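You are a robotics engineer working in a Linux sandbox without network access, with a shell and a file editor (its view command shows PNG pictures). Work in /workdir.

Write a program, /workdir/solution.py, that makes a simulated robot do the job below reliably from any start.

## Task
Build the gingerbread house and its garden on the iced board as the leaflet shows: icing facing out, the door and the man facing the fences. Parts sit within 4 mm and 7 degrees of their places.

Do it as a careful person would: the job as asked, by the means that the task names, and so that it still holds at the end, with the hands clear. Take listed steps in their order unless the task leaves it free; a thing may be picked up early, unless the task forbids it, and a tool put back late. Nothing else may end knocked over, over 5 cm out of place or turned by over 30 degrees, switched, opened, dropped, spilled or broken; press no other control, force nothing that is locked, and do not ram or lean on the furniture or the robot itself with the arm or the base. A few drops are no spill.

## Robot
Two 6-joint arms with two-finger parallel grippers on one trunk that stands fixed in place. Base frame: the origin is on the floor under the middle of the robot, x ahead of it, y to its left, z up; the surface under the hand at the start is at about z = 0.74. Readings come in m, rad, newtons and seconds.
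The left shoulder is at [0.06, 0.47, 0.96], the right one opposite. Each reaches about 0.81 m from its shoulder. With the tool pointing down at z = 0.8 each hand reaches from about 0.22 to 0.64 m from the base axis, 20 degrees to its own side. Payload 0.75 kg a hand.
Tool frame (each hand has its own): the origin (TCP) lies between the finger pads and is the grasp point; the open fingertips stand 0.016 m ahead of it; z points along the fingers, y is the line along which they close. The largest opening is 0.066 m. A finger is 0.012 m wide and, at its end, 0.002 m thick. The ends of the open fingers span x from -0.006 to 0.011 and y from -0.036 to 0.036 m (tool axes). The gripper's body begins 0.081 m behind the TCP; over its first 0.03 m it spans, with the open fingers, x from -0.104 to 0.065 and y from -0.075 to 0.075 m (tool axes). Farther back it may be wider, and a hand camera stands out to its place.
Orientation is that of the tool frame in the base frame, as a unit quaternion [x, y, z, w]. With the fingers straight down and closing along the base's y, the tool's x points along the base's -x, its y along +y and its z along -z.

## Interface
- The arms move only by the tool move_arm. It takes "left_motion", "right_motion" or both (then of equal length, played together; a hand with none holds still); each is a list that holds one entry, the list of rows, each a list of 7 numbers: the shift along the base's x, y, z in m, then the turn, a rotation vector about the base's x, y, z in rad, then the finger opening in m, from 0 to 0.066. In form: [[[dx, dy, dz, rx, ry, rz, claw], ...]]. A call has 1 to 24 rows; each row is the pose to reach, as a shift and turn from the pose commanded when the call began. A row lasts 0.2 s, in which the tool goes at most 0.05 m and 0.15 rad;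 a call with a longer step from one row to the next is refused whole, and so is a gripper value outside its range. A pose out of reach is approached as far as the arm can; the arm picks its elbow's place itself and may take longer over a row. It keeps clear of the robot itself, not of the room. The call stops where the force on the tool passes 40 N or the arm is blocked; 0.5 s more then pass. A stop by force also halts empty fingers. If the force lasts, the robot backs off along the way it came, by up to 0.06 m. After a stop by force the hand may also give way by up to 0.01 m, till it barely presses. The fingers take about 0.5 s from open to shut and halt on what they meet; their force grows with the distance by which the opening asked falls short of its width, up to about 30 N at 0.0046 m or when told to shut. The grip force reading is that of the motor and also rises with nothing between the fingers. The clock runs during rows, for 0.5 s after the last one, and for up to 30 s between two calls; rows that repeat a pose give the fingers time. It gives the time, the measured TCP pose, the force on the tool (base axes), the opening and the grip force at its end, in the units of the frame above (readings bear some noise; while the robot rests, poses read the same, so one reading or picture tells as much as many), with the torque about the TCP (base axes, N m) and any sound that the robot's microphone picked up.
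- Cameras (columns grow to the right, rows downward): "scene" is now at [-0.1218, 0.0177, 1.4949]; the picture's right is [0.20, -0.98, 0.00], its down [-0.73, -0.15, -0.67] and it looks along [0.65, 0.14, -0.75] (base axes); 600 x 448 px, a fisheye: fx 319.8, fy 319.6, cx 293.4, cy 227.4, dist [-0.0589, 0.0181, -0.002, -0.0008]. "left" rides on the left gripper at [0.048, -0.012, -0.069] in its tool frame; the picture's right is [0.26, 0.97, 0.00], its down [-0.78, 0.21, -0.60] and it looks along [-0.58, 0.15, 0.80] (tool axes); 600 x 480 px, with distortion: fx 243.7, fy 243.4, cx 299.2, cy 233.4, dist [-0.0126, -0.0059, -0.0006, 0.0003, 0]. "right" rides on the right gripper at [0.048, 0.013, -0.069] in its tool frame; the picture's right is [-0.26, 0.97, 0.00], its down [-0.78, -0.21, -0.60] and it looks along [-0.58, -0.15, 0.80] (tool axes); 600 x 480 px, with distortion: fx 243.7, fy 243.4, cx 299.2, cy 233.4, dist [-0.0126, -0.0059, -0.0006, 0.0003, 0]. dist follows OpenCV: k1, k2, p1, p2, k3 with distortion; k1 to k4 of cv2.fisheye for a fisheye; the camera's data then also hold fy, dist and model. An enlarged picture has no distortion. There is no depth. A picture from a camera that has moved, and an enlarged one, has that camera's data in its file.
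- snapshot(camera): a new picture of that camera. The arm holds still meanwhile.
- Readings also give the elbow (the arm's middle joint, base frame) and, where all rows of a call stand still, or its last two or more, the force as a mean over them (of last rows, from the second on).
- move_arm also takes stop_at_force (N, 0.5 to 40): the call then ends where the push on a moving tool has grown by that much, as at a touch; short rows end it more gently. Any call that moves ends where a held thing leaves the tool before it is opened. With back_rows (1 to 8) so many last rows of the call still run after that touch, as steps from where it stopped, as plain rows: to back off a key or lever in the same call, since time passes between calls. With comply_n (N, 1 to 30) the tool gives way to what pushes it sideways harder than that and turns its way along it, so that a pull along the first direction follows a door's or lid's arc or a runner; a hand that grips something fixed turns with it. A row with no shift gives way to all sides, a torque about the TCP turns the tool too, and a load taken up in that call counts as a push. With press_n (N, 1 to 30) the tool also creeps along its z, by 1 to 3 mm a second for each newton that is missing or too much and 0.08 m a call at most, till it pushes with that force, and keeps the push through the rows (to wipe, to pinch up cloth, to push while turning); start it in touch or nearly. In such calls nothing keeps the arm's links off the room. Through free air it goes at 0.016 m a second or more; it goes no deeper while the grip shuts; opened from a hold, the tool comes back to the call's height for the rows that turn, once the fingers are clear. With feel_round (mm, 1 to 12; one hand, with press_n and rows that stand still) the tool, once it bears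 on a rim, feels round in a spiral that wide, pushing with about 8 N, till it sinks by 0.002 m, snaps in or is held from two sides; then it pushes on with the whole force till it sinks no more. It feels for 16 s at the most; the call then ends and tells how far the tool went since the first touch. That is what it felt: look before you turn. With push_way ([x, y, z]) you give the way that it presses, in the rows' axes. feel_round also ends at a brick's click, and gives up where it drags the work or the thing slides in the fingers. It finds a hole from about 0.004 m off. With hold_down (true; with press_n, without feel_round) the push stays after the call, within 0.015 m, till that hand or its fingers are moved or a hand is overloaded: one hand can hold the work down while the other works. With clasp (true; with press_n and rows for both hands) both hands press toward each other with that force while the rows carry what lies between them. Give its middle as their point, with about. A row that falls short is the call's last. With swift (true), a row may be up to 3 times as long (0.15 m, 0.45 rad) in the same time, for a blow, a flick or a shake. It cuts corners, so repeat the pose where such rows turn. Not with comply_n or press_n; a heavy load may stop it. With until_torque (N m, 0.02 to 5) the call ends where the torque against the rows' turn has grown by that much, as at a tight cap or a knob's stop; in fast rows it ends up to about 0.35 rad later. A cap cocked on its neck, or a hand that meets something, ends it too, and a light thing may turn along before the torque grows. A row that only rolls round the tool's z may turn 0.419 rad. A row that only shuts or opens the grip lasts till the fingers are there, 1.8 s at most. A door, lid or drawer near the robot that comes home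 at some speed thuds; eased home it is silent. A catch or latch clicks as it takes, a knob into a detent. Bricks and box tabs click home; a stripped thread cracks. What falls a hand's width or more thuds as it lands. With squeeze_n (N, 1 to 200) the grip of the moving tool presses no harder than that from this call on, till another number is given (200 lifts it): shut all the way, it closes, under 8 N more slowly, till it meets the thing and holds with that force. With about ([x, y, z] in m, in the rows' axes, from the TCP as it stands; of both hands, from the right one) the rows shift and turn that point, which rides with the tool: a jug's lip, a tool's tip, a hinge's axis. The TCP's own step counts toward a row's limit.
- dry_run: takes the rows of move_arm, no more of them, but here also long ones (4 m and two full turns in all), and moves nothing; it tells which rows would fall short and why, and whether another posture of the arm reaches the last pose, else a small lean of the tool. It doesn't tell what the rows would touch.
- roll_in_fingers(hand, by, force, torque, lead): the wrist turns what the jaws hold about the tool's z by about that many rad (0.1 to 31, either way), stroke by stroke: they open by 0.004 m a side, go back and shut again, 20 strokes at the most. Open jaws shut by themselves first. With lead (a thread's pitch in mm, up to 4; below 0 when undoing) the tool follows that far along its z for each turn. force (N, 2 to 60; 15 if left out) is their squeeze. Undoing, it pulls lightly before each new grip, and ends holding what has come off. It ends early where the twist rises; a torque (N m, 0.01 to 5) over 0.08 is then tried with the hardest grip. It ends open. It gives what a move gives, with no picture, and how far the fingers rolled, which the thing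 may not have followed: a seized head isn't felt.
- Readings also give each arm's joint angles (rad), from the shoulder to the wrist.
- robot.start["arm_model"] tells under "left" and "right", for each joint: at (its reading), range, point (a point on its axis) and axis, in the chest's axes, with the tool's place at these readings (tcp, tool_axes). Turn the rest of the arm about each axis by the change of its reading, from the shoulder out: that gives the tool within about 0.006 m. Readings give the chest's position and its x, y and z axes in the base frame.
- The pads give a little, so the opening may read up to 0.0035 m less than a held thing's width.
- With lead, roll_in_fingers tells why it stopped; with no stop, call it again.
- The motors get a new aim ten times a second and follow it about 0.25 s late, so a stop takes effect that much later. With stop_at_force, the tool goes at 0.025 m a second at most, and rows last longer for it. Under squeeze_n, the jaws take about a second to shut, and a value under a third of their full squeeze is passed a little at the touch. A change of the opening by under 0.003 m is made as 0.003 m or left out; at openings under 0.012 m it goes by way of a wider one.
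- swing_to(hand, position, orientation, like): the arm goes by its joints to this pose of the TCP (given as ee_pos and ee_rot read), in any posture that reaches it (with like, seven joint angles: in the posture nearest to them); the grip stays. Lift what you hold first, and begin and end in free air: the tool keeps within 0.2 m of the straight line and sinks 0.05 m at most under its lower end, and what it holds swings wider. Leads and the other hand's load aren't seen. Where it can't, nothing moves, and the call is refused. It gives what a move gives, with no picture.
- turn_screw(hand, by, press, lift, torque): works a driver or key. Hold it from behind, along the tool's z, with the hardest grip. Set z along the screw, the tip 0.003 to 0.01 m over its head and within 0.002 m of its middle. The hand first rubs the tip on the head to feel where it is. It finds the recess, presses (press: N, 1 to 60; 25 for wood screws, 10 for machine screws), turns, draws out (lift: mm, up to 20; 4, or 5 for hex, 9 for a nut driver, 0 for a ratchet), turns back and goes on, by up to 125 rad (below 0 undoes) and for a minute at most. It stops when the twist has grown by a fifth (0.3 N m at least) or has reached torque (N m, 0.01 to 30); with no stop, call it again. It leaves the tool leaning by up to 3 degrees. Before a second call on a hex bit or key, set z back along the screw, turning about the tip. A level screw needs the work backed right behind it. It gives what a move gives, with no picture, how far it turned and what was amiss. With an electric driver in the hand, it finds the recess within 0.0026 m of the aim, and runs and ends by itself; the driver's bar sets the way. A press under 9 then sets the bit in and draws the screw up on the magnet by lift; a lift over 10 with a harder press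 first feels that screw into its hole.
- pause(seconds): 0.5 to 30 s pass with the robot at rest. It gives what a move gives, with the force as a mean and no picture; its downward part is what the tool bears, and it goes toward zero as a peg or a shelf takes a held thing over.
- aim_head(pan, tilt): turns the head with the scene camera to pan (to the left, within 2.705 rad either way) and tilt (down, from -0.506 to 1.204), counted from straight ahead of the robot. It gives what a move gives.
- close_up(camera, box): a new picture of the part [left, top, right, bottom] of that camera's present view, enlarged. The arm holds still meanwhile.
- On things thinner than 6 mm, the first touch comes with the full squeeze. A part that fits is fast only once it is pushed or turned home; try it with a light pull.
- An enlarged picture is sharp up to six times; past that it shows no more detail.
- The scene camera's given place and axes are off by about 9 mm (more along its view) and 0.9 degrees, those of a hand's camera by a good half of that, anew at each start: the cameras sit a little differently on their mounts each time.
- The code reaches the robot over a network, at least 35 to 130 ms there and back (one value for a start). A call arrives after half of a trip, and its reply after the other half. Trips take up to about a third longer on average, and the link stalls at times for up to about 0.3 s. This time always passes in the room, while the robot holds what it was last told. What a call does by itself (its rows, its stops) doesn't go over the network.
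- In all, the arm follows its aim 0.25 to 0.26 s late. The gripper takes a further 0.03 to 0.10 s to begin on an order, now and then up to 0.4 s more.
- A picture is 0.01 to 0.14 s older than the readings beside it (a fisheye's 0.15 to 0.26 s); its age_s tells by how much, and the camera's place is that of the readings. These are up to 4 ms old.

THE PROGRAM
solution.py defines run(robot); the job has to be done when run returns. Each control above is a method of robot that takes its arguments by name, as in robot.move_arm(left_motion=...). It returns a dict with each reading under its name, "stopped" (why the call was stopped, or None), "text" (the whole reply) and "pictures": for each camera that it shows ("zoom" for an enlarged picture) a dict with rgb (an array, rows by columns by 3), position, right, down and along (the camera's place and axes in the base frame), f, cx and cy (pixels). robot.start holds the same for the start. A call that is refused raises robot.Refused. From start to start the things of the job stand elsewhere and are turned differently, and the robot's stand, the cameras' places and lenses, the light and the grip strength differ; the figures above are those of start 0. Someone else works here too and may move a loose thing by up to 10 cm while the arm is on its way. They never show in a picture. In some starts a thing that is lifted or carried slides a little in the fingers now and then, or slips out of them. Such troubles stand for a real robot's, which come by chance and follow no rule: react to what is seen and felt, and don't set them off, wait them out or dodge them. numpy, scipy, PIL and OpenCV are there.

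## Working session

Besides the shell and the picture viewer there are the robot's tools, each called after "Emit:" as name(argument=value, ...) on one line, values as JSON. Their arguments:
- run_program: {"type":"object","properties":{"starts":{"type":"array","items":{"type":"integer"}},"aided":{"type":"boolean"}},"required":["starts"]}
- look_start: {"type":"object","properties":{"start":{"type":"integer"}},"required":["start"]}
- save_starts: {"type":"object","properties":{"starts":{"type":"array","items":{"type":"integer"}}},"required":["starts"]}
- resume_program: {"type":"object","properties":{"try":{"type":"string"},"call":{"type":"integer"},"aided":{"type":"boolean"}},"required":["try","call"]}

Start 0 reads:
time: 0.0
left_ee_pos: [0.2715, 0.1003, 1.069]
left_ee_rot: [0.001, 1.0, 0.008, -0.004]
left_wrist_force: [0.1, -0.5, 0.3]
left_moment: [0.01, 0.03, -0.02]
left_finger_gap: 0.066
left_gripper_force: 0.1
left_joint angles: [1.052, 0.248, 0.0, 1.215, 0.0, 1.696, 1.049]
left_elbow: [0.1249, 0.356, 1.236]
right_ee_pos: [0.4188, -0.2503, 1.0059]
right_ee_rot: [-0.002, 1.0, -0.004, -0.006]
right_wrist_force: [0.6, 0.2, 0.7]
right_moment: [0.0, -0.02, -0.01]
right_finger_gap: 0.066
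right_gripper_force: 0.0
right_joint angles: [0.55, 0.227, 0.0, 1.454, 0.0, 1.475, 0.545]
right_elbow: [0.1668, -0.404, 1.2391]
chest position: [-0.0001, -0.0002, 0.9603]
chest axes: [[1.0, 0.0, 0.0], [0.0, 1.0, 0.0], [0.0, 0.0, 1.0]]
head pan, tilt: [0.204, 0.843]
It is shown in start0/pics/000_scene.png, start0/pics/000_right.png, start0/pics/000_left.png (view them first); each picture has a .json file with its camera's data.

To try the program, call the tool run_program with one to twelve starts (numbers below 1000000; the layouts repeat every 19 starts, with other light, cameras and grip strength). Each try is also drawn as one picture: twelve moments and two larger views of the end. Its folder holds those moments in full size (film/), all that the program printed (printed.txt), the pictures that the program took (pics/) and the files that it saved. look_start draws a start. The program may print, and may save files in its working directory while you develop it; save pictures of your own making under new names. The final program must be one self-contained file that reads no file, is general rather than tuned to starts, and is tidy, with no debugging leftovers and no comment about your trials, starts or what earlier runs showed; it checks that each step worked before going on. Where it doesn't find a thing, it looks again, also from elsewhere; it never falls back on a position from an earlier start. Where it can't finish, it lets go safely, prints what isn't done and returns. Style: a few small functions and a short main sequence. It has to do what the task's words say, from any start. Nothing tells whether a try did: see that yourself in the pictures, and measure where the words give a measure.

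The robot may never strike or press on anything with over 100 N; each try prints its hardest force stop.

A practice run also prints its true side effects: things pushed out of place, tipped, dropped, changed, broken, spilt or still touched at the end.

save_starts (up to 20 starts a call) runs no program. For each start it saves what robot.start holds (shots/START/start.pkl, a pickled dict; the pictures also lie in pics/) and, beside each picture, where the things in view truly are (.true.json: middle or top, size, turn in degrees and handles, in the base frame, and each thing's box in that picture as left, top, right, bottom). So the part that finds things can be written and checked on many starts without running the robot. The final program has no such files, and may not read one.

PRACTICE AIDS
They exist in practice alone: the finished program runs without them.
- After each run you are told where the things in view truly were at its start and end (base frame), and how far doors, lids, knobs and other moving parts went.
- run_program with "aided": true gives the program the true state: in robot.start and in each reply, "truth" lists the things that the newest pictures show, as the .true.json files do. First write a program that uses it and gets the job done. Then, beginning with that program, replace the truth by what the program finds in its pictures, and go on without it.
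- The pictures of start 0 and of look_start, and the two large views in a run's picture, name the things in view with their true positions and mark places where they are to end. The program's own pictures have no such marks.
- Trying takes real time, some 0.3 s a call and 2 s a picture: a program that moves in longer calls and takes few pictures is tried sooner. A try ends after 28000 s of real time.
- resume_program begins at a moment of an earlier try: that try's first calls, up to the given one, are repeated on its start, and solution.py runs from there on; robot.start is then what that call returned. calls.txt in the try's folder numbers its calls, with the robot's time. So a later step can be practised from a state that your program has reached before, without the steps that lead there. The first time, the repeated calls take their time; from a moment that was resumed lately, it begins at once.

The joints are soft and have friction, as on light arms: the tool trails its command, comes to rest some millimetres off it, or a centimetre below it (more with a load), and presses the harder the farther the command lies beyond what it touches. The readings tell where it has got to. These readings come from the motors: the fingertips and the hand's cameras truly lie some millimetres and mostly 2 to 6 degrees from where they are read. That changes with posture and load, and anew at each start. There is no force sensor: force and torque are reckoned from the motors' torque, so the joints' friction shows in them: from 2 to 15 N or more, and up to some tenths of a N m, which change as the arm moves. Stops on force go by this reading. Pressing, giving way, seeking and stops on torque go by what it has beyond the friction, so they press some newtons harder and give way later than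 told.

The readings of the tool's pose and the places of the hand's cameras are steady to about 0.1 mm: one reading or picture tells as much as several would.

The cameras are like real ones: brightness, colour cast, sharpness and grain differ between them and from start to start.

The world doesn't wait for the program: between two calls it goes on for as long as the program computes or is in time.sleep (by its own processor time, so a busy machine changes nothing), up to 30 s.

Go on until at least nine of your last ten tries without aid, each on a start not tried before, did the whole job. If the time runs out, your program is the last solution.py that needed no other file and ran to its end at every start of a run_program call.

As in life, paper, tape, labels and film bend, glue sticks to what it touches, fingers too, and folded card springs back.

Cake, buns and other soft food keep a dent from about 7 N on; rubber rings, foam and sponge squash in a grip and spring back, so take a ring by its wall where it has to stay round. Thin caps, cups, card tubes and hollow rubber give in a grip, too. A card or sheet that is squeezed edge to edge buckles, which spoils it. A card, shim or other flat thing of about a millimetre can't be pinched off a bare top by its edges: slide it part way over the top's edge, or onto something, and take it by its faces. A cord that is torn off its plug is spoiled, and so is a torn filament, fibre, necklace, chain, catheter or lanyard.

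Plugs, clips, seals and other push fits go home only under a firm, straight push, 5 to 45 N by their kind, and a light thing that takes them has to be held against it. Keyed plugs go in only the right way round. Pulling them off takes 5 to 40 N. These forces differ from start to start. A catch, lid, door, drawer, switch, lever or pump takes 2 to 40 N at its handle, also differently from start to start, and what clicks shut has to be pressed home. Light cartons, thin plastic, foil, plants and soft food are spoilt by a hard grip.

```bash
cd /workdir && ls -laR . | head -50 && cat start0/pics/*.json && nproc && free -g && python3 -c "import cv2, scipy, numpy; print(cv2.__version__, scipy.__version__, numpy.__version__)"; python3 --version; pip list 2>/dev/null
```

```text
.:
total 16
drwxr-xr-x  4 agent agent 4096 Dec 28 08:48 .
drwxr-xr-x 22 root  root  4096 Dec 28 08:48 ..
drwxr-xr-x  2 agent agent 4096 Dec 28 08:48 pics
drwxr-xr-x  3 agent agent 4096 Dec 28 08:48 start0

./pics:
total 8
drwxr-xr-x 2 agent agent 4096 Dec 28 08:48 .
drwxr-xr-x 4 agent agent 4096 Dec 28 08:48 ..

./start0:
total 12
drwxr-xr-x 3 agent agent 4096 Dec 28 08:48 .
drwxr-xr-x 4 agent agent 4096 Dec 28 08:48 ..
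drwxr-xr-x 2 agent agent 4096 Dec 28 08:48 pics

./start0/pics:
total 1100
drwxr-xr-x 2 agent agent   4096 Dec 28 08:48 .
drwxr-xr-x 3 agent agent   4096 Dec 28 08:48 ..
-rw-r--r-- 1 agent agent    278 Jan  1  1970 000_left.json
-rw-r--r-- 1 agent agent 397552 Jan  1  1970 000_left.png
-rw-r--r-- 1 agent agent    279 Jan  1  1970 000_right.json
-rw-r--r-- 1 agent agent 347820 Jan  1  1970 000_right.png
-rw-r--r-- 1 agent agent    275 Jan  1  1970 000_scene.json
-rw-r--r-- 1 agent agent 355026 Jan  1  1970 000_scene.png
{"position": [0.2235, 0.0863, 1.1382], "right": [-0.2532, 0.9673, 0.0153], "down": [0.7814, 0.1951, 0.5928], "along": [0.5704, 0.1621, -0.8052], "f": 243.7, "cx": 299.2, "cy": 233.4, "fy": 243.4, "dist": [-0.0126, -0.0059, -0.0006, 0.0003, 0], "model": "radial", "age_s": 0.048}{"position": [0.3714, -0.2369, 1.0755], "right": [0.2527, 0.9674, -0.0127], "down": [0.784, -0.197, 0.5887], "along": [0.5671, -0.1588, -0.8082], "f": 243.7, "cx": 299.2, "cy": 233.4, "fy": 243.4, "dist": [-0.0126, -0.0059, -0.0006, 0.0003, 0], "model": "radial", "age_s": 0.047}{"position": [-0.1218, 0.0177, 1.4949], "right": [0.2036, -0.979, 0.0], "down": [-0.7311, -0.1521, -0.6651], "along": [0.6512, 0.1354, -0.7468], "f": 319.8, "cx": 293.4, "cy": 227.4, "fy": 319.6, "dist": [-0.0589, 0.0181, -0.002, -0.0008], "model": "fisheye", "age_s": 0.203}2
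               total        used        free      shared  buff/cache   available
Mem:               3           0           3           0           0           3
Swap:              0           0           0
4.12.0 1.16.1 2.3.5
Python 3.13.15
```

View /workdir/start0/pics/000_scene.png

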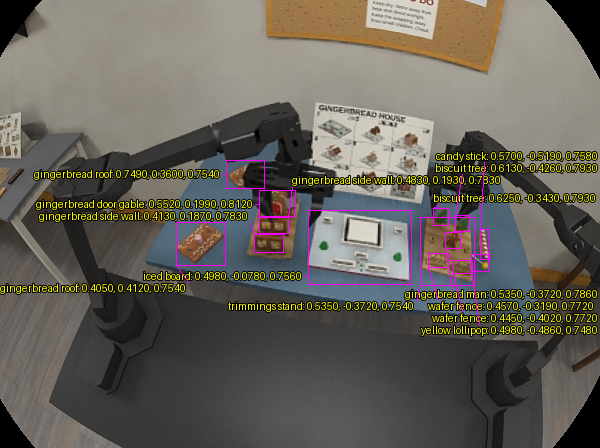

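View /workdir/start0/pics/000_right.png

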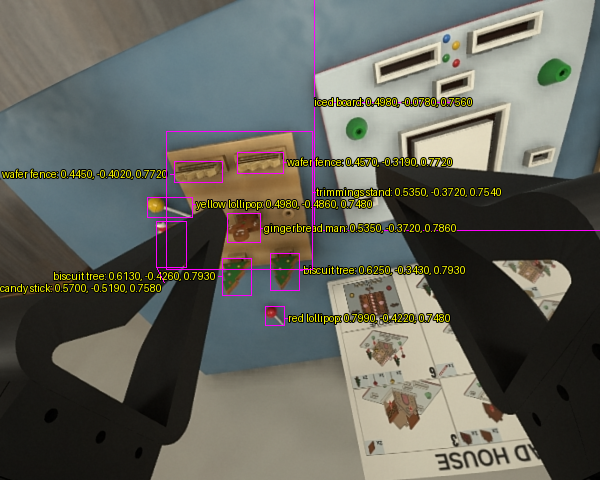

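View /workdir/start0/pics/000_left.png

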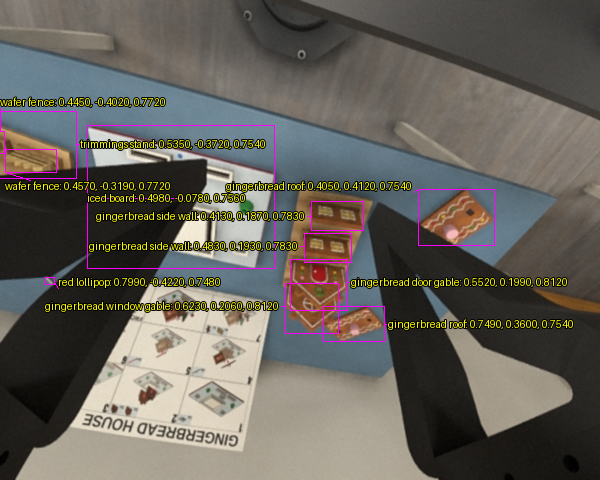

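Emit:
save_starts(starts=[0,1,2,3,4,5,6,7,8,9,10,11,12,13,14,15,16,17,18])

```text
shots/0: start.pkl, pics/000_scene.true.json, pics/000_right.true.json, pics/000_left.true.json
shots/1: start.pkl, pics/000_scene.true.json, pics/000_right.true.json, pics/000_left.true.json
shots/2: start.pkl, pics/000_scene.true.json, pics/000_right.true.json, pics/000_left.true.json
shots/3: start.pkl, pics/000_scene.true.json, pics/000_right.true.json, pics/000_left.true.json
shots/4: start.pkl, pics/000_scene.true.json, pics/000_right.true.json, pics/000_left.true.json
shots/5: start.pkl, pics/000_scene.true.json, pics/000_right.true.json, pics/000_left.true.json
shots/6: start.pkl, pics/000_scene.true.json, pics/000_right.true.json, pics/000_left.true.json
shots/7: start.pkl, pics/000_scene.true.json, pics/000_right.true.json, pics/000_left.true.json
shots/8: start.pkl, pics/000_scene.true.json, pics/000_right.true.json, pics/000_left.true.json
shots/9: start.pkl, pics/000_scene.true.json, pics/000_right.true.json, pics/000_left.true.json
shots/10: start.pkl, pics/000_scene.true.json, pics/000_right.true.json, pics/000_left.true.json
shots/11: start.pkl, pics/000_scene.true.json, pics/000_right.true.json, pics/000_left.true.json
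shots/12: start.pkl, pics/000_scene.true.json, pics/000_right.true.json, pics/000_left.true.json
shots/13: start.pkl, pics/000_scene.true.json, pics/000_right.true.json, pics/000_left.true.json
shots/14: start.pkl, pics/000_scene.true.json, pics/000_right.true.json, pics/000_left.true.json
shots/15: start.pkl, pics/000_scene.true.json, pics/000_right.true.json, pics/000_left.true.json
shots/16: start.pkl, pics/000_scene.true.json, pics/000_right.true.json, pics/000_left.true.json
shots/17: start.pkl, pics/000_scene.true.json, pics/000_right.true.json, pics/000_left.true.json
shots/18: start.pkl, pics/000_scene.true.json, pics/000_right.true.json, pics/000_left.true.json
```

Emit:
look_start(start=1)

```text
time: 0.0
left_ee_pos: [0.337, 0.1046, 1.0]
left_ee_rot: [0.002, 1.0, 0.006, -0.005]
left_wrist_force: [-0.1, 0.1, 0.0]
left_moment: [-0.03, -0.03, 0.01]
left_finger_gap: 0.066
left_gripper_force: 0.1
left_joint angles: [0.923, 0.363, 0.0, 1.272, 0.0, 1.522, 0.918]
left_elbow: [0.1579, 0.3411, 1.219]
right_ee_pos: [0.3242, -0.1395, 1.055]
right_ee_rot: [-0.003, 1.0, -0.004, -0.004]
right_wrist_force: [-1.4, 0.2, 0.3]
right_moment: [-0.01, 0.0, 0.04]
right_finger_gap: 0.066
right_gripper_force: 0.2
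right_joint angles: [0.895, 0.227, 0.0, 1.29, 0.003, 1.635, 0.89]
right_elbow: [0.1389, -0.372, 1.2392]
chest position: [0.0001, 0.0001, 0.9603]
chest axes: [[1.0, 0.0, 0.0], [0.0, 1.0, 0.0], [0.0, 0.0, 1.0]]
head pan, tilt: [-0.438, 1.018]
pictures: runs/002_start1/pics/000_scene.png, runs/002_start1/pics/000_right.png, runs/002_start1/pics/000_left.png
```

```bash
cd /workdir && cat shots/0/pics/000_scene.true.json; echo; cat shots/0/pics/000_right.true.json; echo; python3 -c "
import pickle
d=pickle.load(open('shots/0/start.pkl','rb'))
for k,v in d.items():
    if k=='pictures':
        for c,p in v.items(): print(c,{kk:(vv if kk!='rgb' else vv.shape) for kk,vv in p.items()})
    else: print(k,':',v)
"; ls -R runs
```

```text
{"time_s": 0.0, "things": [{"name": "iced board", "centre": [0.498, -0.078, 0.756], "size": [0.3, 0.224, 0.032], "yaw": -90.0, "tilt": 0, "foot_top_z": [0.74, 0.771], "box": [308, 210, 411, 284]}, {"name": "gingerbread door gable", "centre": [0.552, 0.199, 0.812], "size": [0.11, 0.01, 0.121], "yaw": -85.0, "tilt": 0, "foot_top_z": [0.751, 0.872], "box": [259, 190, 295, 216]}, {"name": "gingerbread window gable", "centre": [0.623, 0.206, 0.812], "size": [0.11, 0.008, 0.121], "yaw": -85.0, "tilt": 0, "foot_top_z": [0.751, 0.872]}, {"name": "gingerbread side wall", "centre": [0.413, 0.187, 0.783], "size": [0.082, 0.008, 0.063], "yaw": -85.0, "tilt": 0, "foot_top_z": [0.751, 0.814], "box": [254, 234, 283, 252]}, {"name": "gingerbread side wall", "centre": [0.483, 0.193, 0.783], "size": [0.082, 0.008, 0.063], "yaw": -85.0, "tilt": 0, "foot_top_z": [0.751, 0.814], "box": [259, 217, 288, 233]}, {"name": "gingerbread roof", "centre": [0.405, 0.412, 0.754], "size": [0.095, 0.132, 0.028], "yaw": -114.0, "tilt": 0, "foot_top_z": [0.74, 0.768], "box": [176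, 222, 225, 265]}, {"name": "gingerbread roof", "centre": [0.749, 0.36, 0.754], "size": [0.095, 0.132, 0.028], "yaw": 51.0, "tilt": 0, "foot_top_z": [0.74, 0.768], "box": [226, 160, 264, 188]}, {"name": "biscuit tree", "centre": [0.625, -0.343, 0.793], "size": [0.05, 0.008, 0.084], "yaw": -98.0, "tilt": 0, "foot_top_z": [0.751, 0.835], "box": [433, 208, 448, 225]}, {"name": "biscuit tree", "centre": [0.613, -0.426, 0.793], "size": [0.05, 0.008, 0.084], "yaw": -98.0, "tilt": 0, "foot_top_z": [0.751, 0.835], "box": [455, 215, 469, 231]}, {"name": "gingerbread man", "centre": [0.535, -0.372, 0.786], "size": [0.046, 0.008, 0.069], "yaw": -98.0, "tilt": 0, "foot_top_z": [0.751, 0.82], "box": [445, 232, 460, 248]}, {"name": "wafer fence", "centre": [0.457, -0.319, 0.772], "size": [0.056, 0.008, 0.042], "yaw": -98.0, "tilt": 0, "foot_top_z": [0.751, 0.793], "box": [428, 253, 448, 267]}, {"name": "wafer fence", "centre": [0.445, -0.402, 0.772], "size": [0.056, 0.008, 0.042], "yaw": -98.0, "tilt": 0, "foot_top_z": [0.751, 0.793], "box": [453, 260, 472, 273]}, {"name": "red lollipop", "centre": [0.799, -0.422, 0.748], "size": [0.024, 0.024, 0.075], "yaw": 64.0, "tilt": 81, "foot_top_z": [0.728, 0.769]}, {"name": "yellow lollipop", "centre": [0.498, -0.486, 0.748], "size": [0.024, 0.024, 0.075], "yaw": 122.0, "tilt": 81, "foot_top_z": [0.725, 0.771], "box": [471, 254, 488, 271]}, {"name": "candy stick", "centre": [0.57, -0.519, 0.758], "size": [0.013, 0.013, 0.126], "yaw": -94.0, "tilt": 90, "foot_top_z": [0.752, 0.765], "box": [480, 229, 489, 259]}, {"name": "trimmings stand", "centre": [0.535, -0.372, 0.754], "size": [0.176, 0.22, 0.028], "yaw": -98.0, "tilt": 0, "foot_top_z": [0.74, 0.767], "box": [420, 217, 474, 285]}]}
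{"time_s": 0.0, "things": [{"name": "iced board", "centre": [0.498, -0.078, 0.756], "size": [0.3, 0.224, 0.032], "yaw": -90.0, "tilt": 0, "foot_top_z": [0.74, 0.771], "box": [314, -29, 611, 230]}, {"name": "gingerbread door gable", "centre": [0.552, 0.199, 0.812], "size": [0.11, 0.01, 0.121], "yaw": -85.0, "tilt": 0, "foot_top_z": [0.751, 0.872]}, {"name": "gingerbread window gable", "centre": [0.623, 0.206, 0.812], "size": [0.11, 0.008, 0.121], "yaw": -85.0, "tilt": 0, "foot_top_z": [0.751, 0.872]}, {"name": "gingerbread side wall", "centre": [0.413, 0.187, 0.783], "size": [0.082, 0.008, 0.063], "yaw": -85.0, "tilt": 0, "foot_top_z": [0.751, 0.814]}, {"name": "gingerbread side wall", "centre": [0.483, 0.193, 0.783], "size": [0.082, 0.008, 0.063], "yaw": -85.0, "tilt": 0, "foot_top_z": [0.751, 0.814]}, {"name": "gingerbread roof", "centre": [0.405, 0.412, 0.754], "size": [0.095, 0.132, 0.028], "yaw": -114.0, "tilt": 0, "foot_top_z": [0.74, 0.768]}, {"name": "gingerbread roof", "centre": [0.749, 0.36, 0.754], "size": [0.095, 0.132, 0.028], "yaw": 51.0, "tilt": 0, "foot_top_z": [0.74, 0.768]}, {"name": "biscuit tree", "centre": [0.625, -0.343, 0.793], "size": [0.05, 0.008, 0.084], "yaw": -98.0, "tilt": 0, "foot_top_z": [0.751, 0.835], "box": [270, 253, 299, 290]}, {"name": "biscuit tree", "centre": [0.613, -0.426, 0.793], "size": [0.05, 0.008, 0.084], "yaw": -98.0, "tilt": 0, "foot_top_z": [0.751, 0.835], "box": [222, 258, 251, 295]}, {"name": "gingerbread man", "centre": [0.535, -0.372, 0.786], "size": [0.046, 0.008, 0.069], "yaw": -98.0, "tilt": 0, "foot_top_z": [0.751, 0.82], "box": [227, 213, 260, 242]}, {"name": "wafer fence", "centre": [0.457, -0.319, 0.772], "size": [0.056, 0.008, 0.042], "yaw": -98.0, "tilt": 0, "foot_top_z": [0.751, 0.793], "box": [237, 152, 283,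 173]}, {"name": "wafer fence", "centre": [0.445, -0.402, 0.772], "size": [0.056, 0.008, 0.042], "yaw": -98.0, "tilt": 0, "foot_top_z": [0.751, 0.793], "box": [174, 161, 222, 182]}, {"name": "red lollipop", "centre": [0.799, -0.422, 0.748], "size": [0.024, 0.024, 0.075], "yaw": 64.0, "tilt": 81, "foot_top_z": [0.728, 0.769], "box": [265, 306, 284, 325]}, {"name": "yellow lollipop", "centre": [0.498, -0.486, 0.748], "size": [0.024, 0.024, 0.075], "yaw": 122.0, "tilt": 81, "foot_top_z": [0.725, 0.771], "box": [147, 197, 192, 217]}, {"name": "candy stick", "centre": [0.57, -0.519, 0.758], "size": [0.013, 0.013, 0.126], "yaw": -94.0, "tilt": 90, "foot_top_z": [0.752, 0.765], "box": [156, 221, 186, 267]}, {"name": "trimmings stand", "centre": [0.535, -0.372, 0.754], "size": [0.176, 0.22, 0.028], "yaw": -98.0, "tilt": 0, "foot_top_z": [0.74, 0.767], "box": [166, 131, 312, 269]}]}
stopped : None
text : time: 0.0
left_ee_pos: [0.2715, 0.1003, 1.069]
left_ee_rot: [0.001, 1.0, 0.008, -0.004]
left_wrist_force: [0.1, -0.5, 0.3]
left_moment: [0.01, 0.03, -0.02]
left_finger_gap: 0.066
left_gripper_force: 0.1
left_joint angles: [1.052, 0.248, 0.0, 1.215, 0.0, 1.696, 1.049]
left_elbow: [0.1249, 0.356, 1.236]
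right_ee_pos: [0.4188, -0.2503, 1.0059]
right_ee_rot: [-0.002, 1.0, -0.004, -0.006]
right_wrist_force: [0.6, 0.2, 0.7]
right_moment: [0.0, -0.02, -0.01]
right_finger_gap: 0.066
right_gripper_force: 0.0
right_joint angles: [0.55, 0.227, 0.0, 1.454, 0.0, 1.475, 0.545]
right_elbow: [0.1668, -0.404, 1.2391]
chest position: [-0.0001, -0.0002, 0.9603]
chest axes: [[1.0, 0.0, 0.0], [0.0, 1.0, 0.0], [0.0, 0.0, 1.0]]
head pan, tilt: [0.204, 0.843]
time : 0.0
left_ee_pos : [0.2715, 0.1003, 1.069]
left_ee_rot : [0.001, 1.0, 0.008, -0.004]
left_wrist_force : [0.1, -0.5, 0.3]
left_moment : [0.01, 0.03, -0.02]
left_finger_gap : 0.066
left_gripper_force : 0.1
left_joint angles : [1.052, 0.248, 0.0, 1.215, 0.0, 1.696, 1.049]
left_elbow : [0.1249, 0.356, 1.236]
right_ee_pos : [0.4188, -0.2503, 1.0059]
right_ee_rot : [-0.002, 1.0, -0.004, -0.006]
right_wrist_force : [0.6, 0.2, 0.7]
right_moment : [0.0, -0.02, -0.01]
right_finger_gap : 0.066
right_gripper_force : 0.0
right_joint angles : [0.55, 0.227, 0.0, 1.454, 0.0, 1.475, 0.545]
right_elbow : [0.1668, -0.404, 1.2391]
chest position : [-0.0001, -0.0002, 0.9603]
chest axes : [[1.0, 0.0, 0.0], [0.0, 1.0, 0.0], [0.0, 0.0, 1.0]]
head pan, tilt : [0.204, 0.843]
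scene {'position': array([-0.1218,  0.0177,  1.4949]), 'right': array([ 0.2036, -0.979 ,  0.    ]), 'down': array([-0.7311, -0.1521, -0.6651]), 'along': array([ 0.6512,  0.1354, -0.7468]), 'f': 319.8, 'cx': 293.4, 'cy': 227.4, 'fy': 319.6, 'dist': array([-0.0589,  0.0181, -0.002 , -0.0008]), 'model': 'fisheye', 'age_s': 0.203, 'rgb': (448, 600, 3)}
right {'position': array([ 0.3714, -0.2369,  1.0755]), 'right': array([ 0.2527,  0.9674, -0.0127]), 'down': array([ 0.784 , -0.197 ,  0.5887]), 'along': array([ 0.5671, -0.1588, -0.8082]), 'f': 243.7, 'cx': 299.2, 'cy': 233.4, 'fy': 243.4, 'dist': array([-0.0126, -0.0059, -0.0006,  0.0003,  0.    ]), 'model': 'radial', 'age_s': 0.047, 'rgb': (480, 600, 3)}
left {'position': array([0.2235, 0.0863, 1.1382]), 'right': array([-0.2532,  0.9673,  0.0153]), 'down': array([0.7814, 0.1951, 0.5928]), 'along': array([ 0.5704,  0.1621, -0.8052]), 'f': 243.7, 'cx': 299.2, 'cy': 233.4, 'fy': 243.4, 'dist': array([-0.0126, -0.0059, -0.0006,  0.0003,  0.    ]), 'model': 'radial', 'age_s': 0.048, 'rgb': (480, 600, 3)}
arm_model : {'left': {'at': [1.05174, 0.24731, 0.0, 1.2151, -0.00035, 1.69629, 1.04859], 'range': [[-3.05433, 3.05433], [-1.81514, 1.22173], [0.0, 0.0], [0.03491, 3.10669], [-3.05433, 3.05433], [-1.8326, 2.19911], [-3.05433, 3.05433]], 'point': [[0.06, 0.47, -0.048], [0.06, 0.47, 0.0], [0.06, 0.47, 0.0], [0.1251, 0.3561, 0.2763], [0.2237, 0.1835, 0.2979], [0.273, 0.0971, 0.3087], [0.2722, 0.0987, 0.204]], 'axis': [[0.0, 0.0, -1.0], [0.8683, 0.496, 0.0], [0.0, 0.0, 0.0], [0.8683, 0.496, 0.0], [-0.4931, 0.8632, -0.1082], [0.8683, 0.4961, 0.0003], [0.0083, -0.0151, 0.9999]], 'slides': [False, False, False, False, False, False, False], 'tcp': [0.2714, 0.1001, 0.109], 'tool_axes': [[-1.0, 0.0023, 0.0075], [0.0024, 0.9999, 0.015], [-0.0075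, 0.0151, -0.9999]]}, 'right': {'at': [0.55013, 0.22689, 0.0, 1.45473, -0.00052, 1.47515, 0.54542], 'range': [[-3.05433, 3.05433], [-1.81514, 1.22173], [0.0, 0.0], [0.03491, 3.10669], [-3.05433, 3.05433], [-1.8326, 2.19911], [-3.05433, 3.05433]], 'point': [[0.06, -0.47, -0.0481], [0.06, -0.47, 0.0], [0.06, -0.47, 0.0], [0.167, -0.4044, 0.2789], [0.3364, -0.3005, 0.2568], [0.4212, -0.2485, 0.2458], [0.4198, -0.2494, 0.141]], 'axis': [[0.0, 0.0, 1.0], [-0.5228, 0.8525, 0.0], [0.0, 0.0, 0.0], [-0.5228, 0.8525, 0.0], [0.8472, 0.5196, -0.1105], [-0.5228, 0.8524, -0.0006], [-0.0125, -0.0083, -0.9999]], 'slides': [False, False, False, False, False, False, False], 'tcp': [0.4187, -0.2502, 0.046], 'tool_axes': [[-0.9999, -0.0039, 0.0117], [-0.004, 1.0, -0.0083], [-0.0117, -0.0083, -0.9999]]}}
runs:
002_start1

runs/002_start1:
pics

runs/002_start1/pics:
000_left.json
000_left.png
000_right.json
000_right.png
000_scene.json
000_scene.png
```

View /workdir/runs/002_start1/pics/000_scene.png

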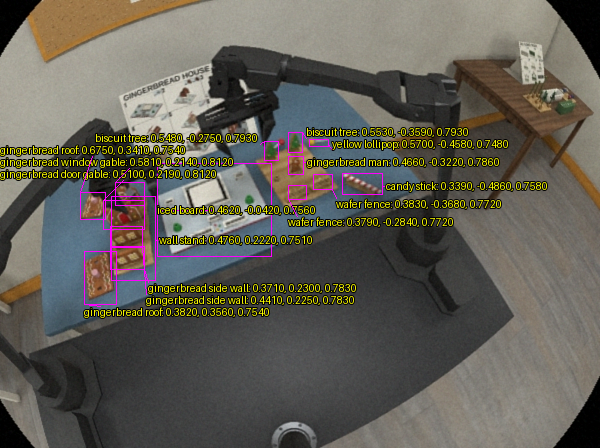

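```bash
cd /workdir && cat > lay.py <<'E'
import json,glob,pickle
for s in range(19):
    th={}
    seen=[]
    for c in ['scene','left','right']:
        for t in json.load(open(f'shots/{s}/pics/000_{c}.true.json'))['things']:
            key=(t['name'],tuple(t['centre']))
            th[key]=t
    d=pickle.load(open(f'shots/{s}/start.pkl','rb'))
    print('START',s,d['head pan, tilt'],d['left_ee_pos'],d['right_ee_pos'],d['pictures']['scene']['position'],d['pictures']['scene']['f'],d['chest position'], d['arm_model']['left']['point'][1])
    for k,t in sorted(th.items()):
        print('   %-26s'%t['name'],t['centre'],t['size'],t['yaw'],t['tilt'],t['foot_top_z'], {k:v for k,v in t.items() if k not in('name','centre','size','yaw','tilt','foot_top_z','box')})
E
python3 lay.py | head -130
```

```text
START 0 [0.204, 0.843] [0.2715, 0.1003, 1.069] [0.4188, -0.2503, 1.0059] [-0.1218  0.0177  1.4949] 319.8 [-0.0001, -0.0002, 0.9603] [0.06, 0.47, 0.0]
   biscuit tree               [0.613, -0.426, 0.793] [0.05, 0.008, 0.084] -98.0 0 [0.751, 0.835] {}
   biscuit tree               [0.625, -0.343, 0.793] [0.05, 0.008, 0.084] -98.0 0 [0.751, 0.835] {}
   candy stick                [0.57, -0.519, 0.758] [0.013, 0.013, 0.126] -94.0 90 [0.752, 0.765] {}
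   gingerbread door gable     [0.552, 0.199, 0.812] [0.11, 0.01, 0.121] -85.0 0 [0.751, 0.872] {}
   gingerbread man            [0.535, -0.372, 0.786] [0.046, 0.008, 0.069] -98.0 0 [0.751, 0.82] {}
   gingerbread roof           [0.405, 0.412, 0.754] [0.095, 0.132, 0.028] -114.0 0 [0.74, 0.768] {}
   gingerbread roof           [0.749, 0.36, 0.754] [0.095, 0.132, 0.028] 51.0 0 [0.74, 0.768] {}
   gingerbread side wall      [0.413, 0.187, 0.783] [0.082, 0.008, 0.063] -85.0 0 [0.751, 0.814] {}
   gingerbread side wall      [0.483, 0.193, 0.783] [0.082, 0.008, 0.063] -85.0 0 [0.751, 0.814] {}
   gingerbread window gable   [0.623, 0.206, 0.812] [0.11, 0.008, 0.121] -85.0 0 [0.751, 0.872] {}
   iced board                 [0.498, -0.078, 0.756] [0.3, 0.224, 0.032] -90.0 0 [0.74, 0.771] {}
   red lollipop               [0.799, -0.422, 0.748] [0.024, 0.024, 0.075] 64.0 81 [0.728, 0.769] {}
   trimmings stand            [0.535, -0.372, 0.754] [0.176, 0.22, 0.028] -98.0 0 [0.74, 0.767] {}
   wafer fence                [0.445, -0.402, 0.772] [0.056, 0.008, 0.042] -98.0 0 [0.751, 0.793] {}
   wafer fence                [0.457, -0.319, 0.772] [0.056, 0.008, 0.042] -98.0 0 [0.751, 0.793] {}
   yellow lollipop            [0.498, -0.486, 0.748] [0.024, 0.024, 0.075] 122.0 81 [0.725, 0.771] {}
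START 1 [-0.438, 1.018] [0.337, 0.1046, 1.0] [0.3242, -0.1395, 1.055] [-0.1389 -0.0319  1.4807] 319.8 [0.0001, 0.0001, 0.9603] [0.06, 0.47, 0.0]
   biscuit tree               [0.548, -0.275, 0.793] [0.05, 0.008, 0.084] -87.0 0 [0.751, 0.835] {}
   biscuit tree               [0.553, -0.359, 0.793] [0.05, 0.008, 0.084] -87.0 0 [0.751, 0.835] {}
   candy stick                [0.339, -0.486, 0.758] [0.013, 0.013, 0.126] -57.0 90 [0.752, 0.765] {}
   gingerbread door gable     [0.51, 0.219, 0.812] [0.11, 0.01, 0.121] -94.0 0 [0.751, 0.872] {}
   gingerbread man            [0.466, -0.322, 0.786] [0.046, 0.008, 0.069] -87.0 0 [0.751, 0.82] {}
   gingerbread roof           [0.382, 0.356, 0.754] [0.095, 0.132, 0.028] -90.0 0 [0.74, 0.768] {}
   gingerbread roof           [0.675, 0.341, 0.754] [0.095, 0.132, 0.028] 69.0 0 [0.74, 0.768] {}
   gingerbread side wall      [0.371, 0.23, 0.783] [0.082, 0.008, 0.063] -94.0 0 [0.751, 0.814] {}
   gingerbread side wall      [0.441, 0.225, 0.783] [0.082, 0.008, 0.063] -94.0 0 [0.751, 0.814] {}
   gingerbread window gable   [0.581, 0.214, 0.812] [0.11, 0.008, 0.121] -94.0 0 [0.751, 0.872] {}
   iced board                 [0.462, -0.042, 0.756] [0.3, 0.224, 0.032] -90.0 0 [0.74, 0.771] {}
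   red lollipop               [0.606, -0.315, 0.748] [0.024, 0.024, 0.075] 12.0 81 [0.726, 0.771] {}
   wafer fence                [0.379, -0.284, 0.772] [0.056, 0.008, 0.042] -87.0 0 [0.751, 0.793] {}
   wafer fence                [0.383, -0.368, 0.772] [0.056, 0.008, 0.042] -87.0 0 [0.751, 0.793] {}
   wall stand                 [0.476, 0.222, 0.751] [0.132, 0.25, 0.023] -94.0 0 [0.74, 0.762] {}
   yellow lollipop            [0.57, -0.458, 0.748] [0.024, 0.024, 0.075] 170.0 81 [0.725, 0.771] {}
START 2 [-0.384, 1.201] [0.3518, 0.001, 0.9518] [0.4095, -0.3946, 0.9983] [-0.1509 -0.0227  1.4683] 319.8 [0.0001, 0.0, 0.9601] [0.06, 0.47, 0.0]
   biscuit tree               [0.517, -0.462, 0.793] [0.05, 0.008, 0.084] -90.0 0 [0.751, 0.835] {}
   biscuit tree               [0.517, -0.378, 0.793] [0.05, 0.008, 0.084] -90.0 0 [0.751, 0.835] {}
   candy stick                [0.366, -0.591, 0.758] [0.013, 0.013, 0.126] -91.0 90 [0.752, 0.765] {}
   gingerbread door gable     [0.486, 0.11, 0.812] [0.11, 0.01, 0.121] -92.0 0 [0.751, 0.872] {}
   gingerbread man            [0.432, -0.42, 0.786] [0.046, 0.008, 0.069] -90.0 0 [0.751, 0.82] {}
   gingerbread roof           [0.352, 0.342, 0.754] [0.095, 0.132, 0.028] -90.0 0 [0.74, 0.768] {}
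   gingerbread roof           [0.715, 0.247, 0.754] [0.095, 0.132, 0.028] 126.0 0 [0.74, 0.768] {}
   gingerbread side wall      [0.347, 0.114, 0.783] [0.082, 0.008, 0.063] -92.0 0 [0.751, 0.814] {}
   gingerbread side wall      [0.417, 0.112, 0.783] [0.082, 0.008, 0.063] -92.0 0 [0.751, 0.814] {}
   gingerbread window gable   [0.557, 0.108, 0.812] [0.11, 0.008, 0.121] -92.0 0 [0.751, 0.872] {}
   iced board                 [0.427, -0.148, 0.756] [0.3, 0.224, 0.032] -90.0 0 [0.74, 0.771] {}
   red lollipop               [0.313, -0.67, 0.748] [0.024, 0.024, 0.075] 20.0 81 [0.727, 0.769] {}
   wafer fence                [0.347, -0.462, 0.772] [0.056, 0.008, 0.042] -90.0 0 [0.751, 0.793] {}
   wafer fence                [0.347, -0.378, 0.772] [0.056, 0.008, 0.042] -90.0 0 [0.751, 0.793] {}
   wall stand                 [0.452, 0.111, 0.751] [0.132, 0.25, 0.023] -92.0 0 [0.74, 0.762] {}
   yellow lollipop            [0.575, -0.637, 0.748] [0.024, 0.024, 0.075] -22.0 81 [0.727, 0.769] {}
START 3 [-0.093, 0.635] [0.3185, 0.1524, 1.0562] [0.269, -0.1046, 1.0596] [-0.1098 -0.009   1.5142] 319.8 [0.0, 0.0002, 0.9599] [0.06, 0.47, 0.0]
   biscuit tree               [0.56, -0.376, 0.793] [0.05, 0.008, 0.084] -92.0 0 [0.751, 0.835] {}
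   biscuit tree               [0.563, -0.292, 0.793] [0.05, 0.008, 0.084] -92.0 0 [0.751, 0.835] {}
   candy stick                [0.505, -0.493, 0.758] [0.013, 0.013, 0.126] -105.0 90 [0.752, 0.765] {}
   gingerbread door gable     [0.497, 0.22, 0.812] [0.11, 0.01, 0.121] -89.0 0 [0.751, 0.872] {}
   gingerbread man            [0.476, -0.33, 0.786] [0.046, 0.008, 0.069] -92.0 0 [0.751, 0.82] {}
   gingerbread roof           [0.361, 0.459, 0.754] [0.095, 0.132, 0.028] 36.0 0 [0.74, 0.768] {}
   gingerbread roof           [0.642, 0.375, 0.754] [0.095, 0.132, 0.028] -133.0 0 [0.74, 0.768] {}
   gingerbread side wall      [0.358, 0.219, 0.783] [0.082, 0.008, 0.063] -89.0 0 [0.751, 0.814] {}
   gingerbread side wall      [0.428, 0.22, 0.783] [0.082, 0.008, 0.063] -89.0 0 [0.751, 0.814] {}
   gingerbread window gable   [0.568, 0.221, 0.812] [0.11, 0.008, 0.121] -89.0 0 [0.751, 0.872] {}
   iced board                 [0.462, -0.042, 0.756] [0.3, 0.224, 0.032] -90.0 0 [0.74, 0.771] {}
   red lollipop               [0.701, -0.452, 0.748] [0.024, 0.024, 0.075] 15.0 81 [0.726, 0.77] {}
   wafer fence                [0.39, -0.369, 0.772] [0.056, 0.008, 0.042] -92.0 0 [0.751, 0.793] {}
   wafer fence                [0.393, -0.285, 0.772] [0.056, 0.008, 0.042] -92.0 0 [0.751, 0.793] {}
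   wall stand                 [0.463, 0.22, 0.751] [0.132, 0.25, 0.023] -89.0 0 [0.74, 0.762] {}
   yellow lollipop            [0.426, -0.468, 0.772] [0.024, 0.024, 0.075] -110.0 139 [0.733, 0.81] {}
START 4 [-0.019, 0.796] [0.3758, 0.1808, 1.0058] [0.2767, -0.0828, 1.058] [-0.1172 -0.0017  1.4991] 319.8 [0.0001, 0.0, 0.9601] [0.06, 0.47, 0.0]
   biscuit tree               [0.572, -0.326, 0.793] [0.05, 0.008, 0.084] -103.0 0 [0.751, 0.835] {}
   biscuit tree               [0.592, -0.245, 0.793] [0.05, 0.008, 0.084] -103.0 0 [0.751, 0.835] {}
   candy stick                [0.459, -0.423, 0.758] [0.013, 0.013, 0.126] -90.0 90 [0.752, 0.765] {}
   gingerbread door gable     [0.509, 0.264, 0.812] [0.11, 0.01, 0.121] -94.0 0 [0.751, 0.872] {}
   gingerbread man            [0.499, -0.266, 0.786] [0.046, 0.008, 0.069] -103.0 0 [0.751, 0.82] {}
   gingerbread roof           [0.362, 0.487, 0.754] [0.095, 0.132, 0.028] 167.0 0 [0.74, 0.768] {}
   gingerbread roof           [0.676, 0.441, 0.754] [0.095, 0.132, 0.028] -155.0 0 [0.74, 0.768] {}
   gingerbread side wall      [0.371, 0.274, 0.783] [0.082, 0.008, 0.063] -94.0 0 [0.751, 0.814] {}
   gingerbread side wall      [0.441, 0.269, 0.783] [0.082, 0.008, 0.063] -94.0 0 [0.751, 0.814] {}
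   gingerbread window gable   [0.58, 0.258, 0.812] [0.11, 0.008, 0.121] -94.0 0 [0.751, 0.872] {}
   iced board                 [0.462, 0.028, 0.756] [0.3, 0.224, 0.032] -90.0 0 [0.74, 0.771] {}
   red lollipop               [0.391, -0.166, 0.758] [0.024, 0.024, 0.075] 115.0 102 [0.736, 0.78] {}
   wafer fence                [0.407, -0.287, 0.772] [0.056, 0.008, 0.042] -103.0 0 [0.751, 0.793] {}
   wafer fence                [0.426, -0.205, 0.772] [0.056, 0.008, 0.042] -103.0 0 [0.751, 0.793] {}
   wall stand                 [0.475, 0.266, 0.751] [0.132, 0.25, 0.023] -94.0 0 [0.74, 0.762] {}
   yellow lollipop            [0.367, -0.274, 0.772] [0.024, 0.024, 0.075] 169.0 139 [0.733, 0.811] {}
START 5 [0.326, 0.595] [0.3678, 0.2504, 1.0835] [0.3391, -0.0936, 0.986] [-0.113   0.0318  1.5182] 319.8 [-0.0, -0.0, 0.9601] [0.06, 0.47, 0.0]
   biscuit tree               [0.572, -0.311, 0.793] [0.05, 0.008, 0.084] -93.0 0 [0.751, 0.835] {}
   biscuit tree               [0.577, -0.227, 0.793] [0.05, 0.008, 0.084] -93.0 0 [0.751, 0.835] {}
   candy stick                [0.348, -0.414, 0.758] [0.013, 0.013, 0.126] -59.0 90 [0.752, 0.765] {}
   gingerbread door gable     [0.518, 0.263, 0.812] [0.11, 0.01, 0.121] -94.0 0 [0.751, 0.872] {}
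   gingerbread man            [0.49, -0.265, 0.786] [0.046, 0.008, 0.069] -93.0 0 [0.751, 0.82] {}
   gingerbread roof           [0.369, 0.502, 0.754] [0.095, 0.132, 0.028] 1.0 0 [0.74, 0.768] {}
   gingerbread roof           [0.604, 0.493, 0.754] [0.095, 0.132, 0.028] 166.0 0 [0.74, 0.768] {}
   gingerbread side wall      [0.379, 0.273, 0.783] [0.082, 0.008, 0.063] -94.0 0 [0.751, 0.814] {}
   gingerbread side wall      [0.449, 0.268, 0.783] [0.082, 0.008, 0.063] -94.0 0 [0.751, 0.814] {}
   gingerbread window gable   [0.589, 0.258, 0.812] [0.11, 0.008, 0.121] -94.0 0 [0.751, 0.872] {}
   iced board                 [0.462, 0.028, 0.756] [0.3, 0.224, 0.032] -90.0 0 [0.74, 0.771] {}
   red lollipop               [0.337, -0.035, 0.748] [0.024, 0.024, 0.075] 141.0 81 [0.727, 0.769] {}
   trimmings stand            [0.49, -0.265, 0.754] [0.176, 0.22, 0.028] -93.0 0 [0.74, 0.767] {}
   wafer fence                [0.403, -0.302, 0.772] [0.056, 0.008, 0.042] -93.0 0 [0.751, 0.793] {}
   wafer fence                [0.407, -0.218, 0.772] [0.056, 0.008, 0.042] -93.0 0 [0.751, 0.793] {}
   yellow lollipop            [0.353, -0.364, 0.757] [0.024, 0.024, 0.075] 51.0 100 [0.736, 0.778] {}
START 6 [-0.286, 0.836] [0.3195, 0.1515, 1.0538] [0.2663, -0.111, 1.0634] [-0.1231 -0.0247  1.4954] 319.8 [-0.0001, -0.0001, 0.9599] [0.06, 0.47, 0.0]
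   biscuit tree               [0.552, -0.286, 0.793] [0.05, 0.008, 0.084] -90.0 0 [0.751, 0.835] {}
   biscuit tree               [0.552, -0.202, 0.793] [0.05, 0.008, 0.084] -90.0 0 [0.751, 0.835] {}
   candy stick                [0.444, -0.404, 0.758] [0.013, 0.013, 0.126] -87.0 90 [0.752, 0.765] {}
   gingerbread door gable     [0.499, 0.281, 0.812] [0.11, 0.01, 0.121] -94.0 0 [0.751, 0.872] {}
   gingerbread man            [0.467, -0.244, 0.786] [0.046, 0.008, 0.069] -90.0 0 [0.751, 0.82] {}
   gingerbread roof           [0.375, 0.443, 0.754] [0.095, 0.132, 0.028] -93.0 0 [0.74, 0.768] {}
   gingerbread roof           [0.721, 0.474, 0.754] [0.095, 0.132, 0.028] 91.0 0 [0.74, 0.768] {}
   gingerbread side wall      [0.361, 0.291, 0.783] [0.082, 0.008, 0.063] -94.0 0 [0.751, 0.814] {}
   gingerbread side wall      [0.431, 0.286, 0.783] [0.082, 0.008, 0.063] -94.0 0 [0.751, 0.814] {}
   gingerbread window gable   [0.57, 0.276, 0.812] [0.11, 0.008, 0.121] -94.0 0 [0.751, 0.872] {}
   iced board                 [0.462, 0.028, 0.756] [0.3, 0.224, 0.032] -90.0 0 [0.74, 0.771] {}
   red lollipop               [0.544, -0.345, 0.753] [0.024, 0.024, 0.075] 165.0 92 [0.736, 0.771] {}
   wafer fence                [0.382, -0.286, 0.772] [0.056, 0.008, 0.042] -90.0 0 [0.751, 0.793] {}
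   wafer fence                [0.382, -0.202, 0.772] [0.056, 0.008, 0.042] -90.0 0 [0.751, 0.793] {}
   wall stand                 [0.466, 0.284, 0.751] [0.132, 0.25, 0.023] -94.0 0 [0.74, 0.762] {}
   yellow lollipop            [0.317, -0.382, 0.748] [0.024, 0.024, 0.075] -20.0 81 [0.726, 0.771] {}
START 7 [0.211, 0.848] [0.2694, 0.1064, 1.067] [0.2696, -0.1033, 1.0612] [-0.1223  0.0182  1.4944] 319.8 [0.0, 0.0001, 0.96] [0.06, 0.47, 0.0]
   biscuit tree               [0.637, -0.257, 0.793] [0.05, 0.008, 0.084] -87.0 0 [0.751, 0.835] {}
   biscuit tree               [0.64, -0.341, 0.793] [0.05, 0.008, 0.084] -87.0 0 [0.751, 0.835] {}
   candy stick                [0.564, -0.447, 0.758] [0.013, 0.013, 0.126] -103.0 90 [0.752, 0.765] {}
   gingerbread door gable     [0.537, 0.243, 0.812] [0.11, 0.01, 0.121] -90.0 0 [0.751, 0.872] {}
   gingerbread man            [0.553, -0.303, 0.786] [0.046, 0.008, 0.069] -87.0 0 [0.751, 0.82] {}
   gingerbread roof           [0.426, 0.435, 0.754] [0.095, 0.132, 0.028] -95.0 0 [0.74, 0.768] {}
   gingerbread roof           [0.756, 0.422, 0.754] [0.095, 0.132, 0.028] 176.0 0 [0.74, 0.768] {}
   gingerbread side wall      [0.398, 0.243, 0.783] [0.082, 0.008, 0.063] -90.0 0 [0.751, 0.814] {}
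   gingerbread side wall      [0.468, 0.243, 0.783] [0.082, 0.008, 0.063] -90.0 0 [0.751, 0.814] {}
   gingerbread window gable   [0.608, 0.243, 0.812] [0.11, 0.008, 0.121] -90.0 0 [0.751, 0.872] {}Traceback (most recent call last):
  File "/workdir/lay.py", line 12, in <module>
    print('   %-26s'%t['name'],t['centre'],t['size'],t['yaw'],t['tilt'],t['foot_top_z'], {k:v for k,v in t.items() if k not in('name','centre','size','yaw','tilt','foot_top_z','box')})
    ~~~~~^^^^^^^^^^^^^^^^^^^^^^^^^^^^^^^^^^^^^^^^^^^^^^^^^^^^^^^^^^^^^^^^^^^^^^^^^^^^^^^^^^^^^^^^^^^^^^^^^^^^^^^^^^^^^^^^^^^^^^^^^^^^^^^^^^^^^^^^^^^^^^^^^^^^^^^^^^^^^^^^^^^^^^^^^^^^^^^
BrokenPipeError: [Errno 32] Broken pipe
```

```bash
cd /workdir && python3 -c "
from PIL import Image
ims=[Image.open(f'shots/{s}/pics/000_scene.png') for s in range(19)]
for k in range(2):
    W=Image.new('RGB',(1800,448*3))
    for i,im in enumerate(ims[k*9:k*9+9]):
        W.paste(im,((i%3)*600,(i//3)*448))
    W.save(f'pics/sheet{k}.png')
"
```

```text
(no output)
```

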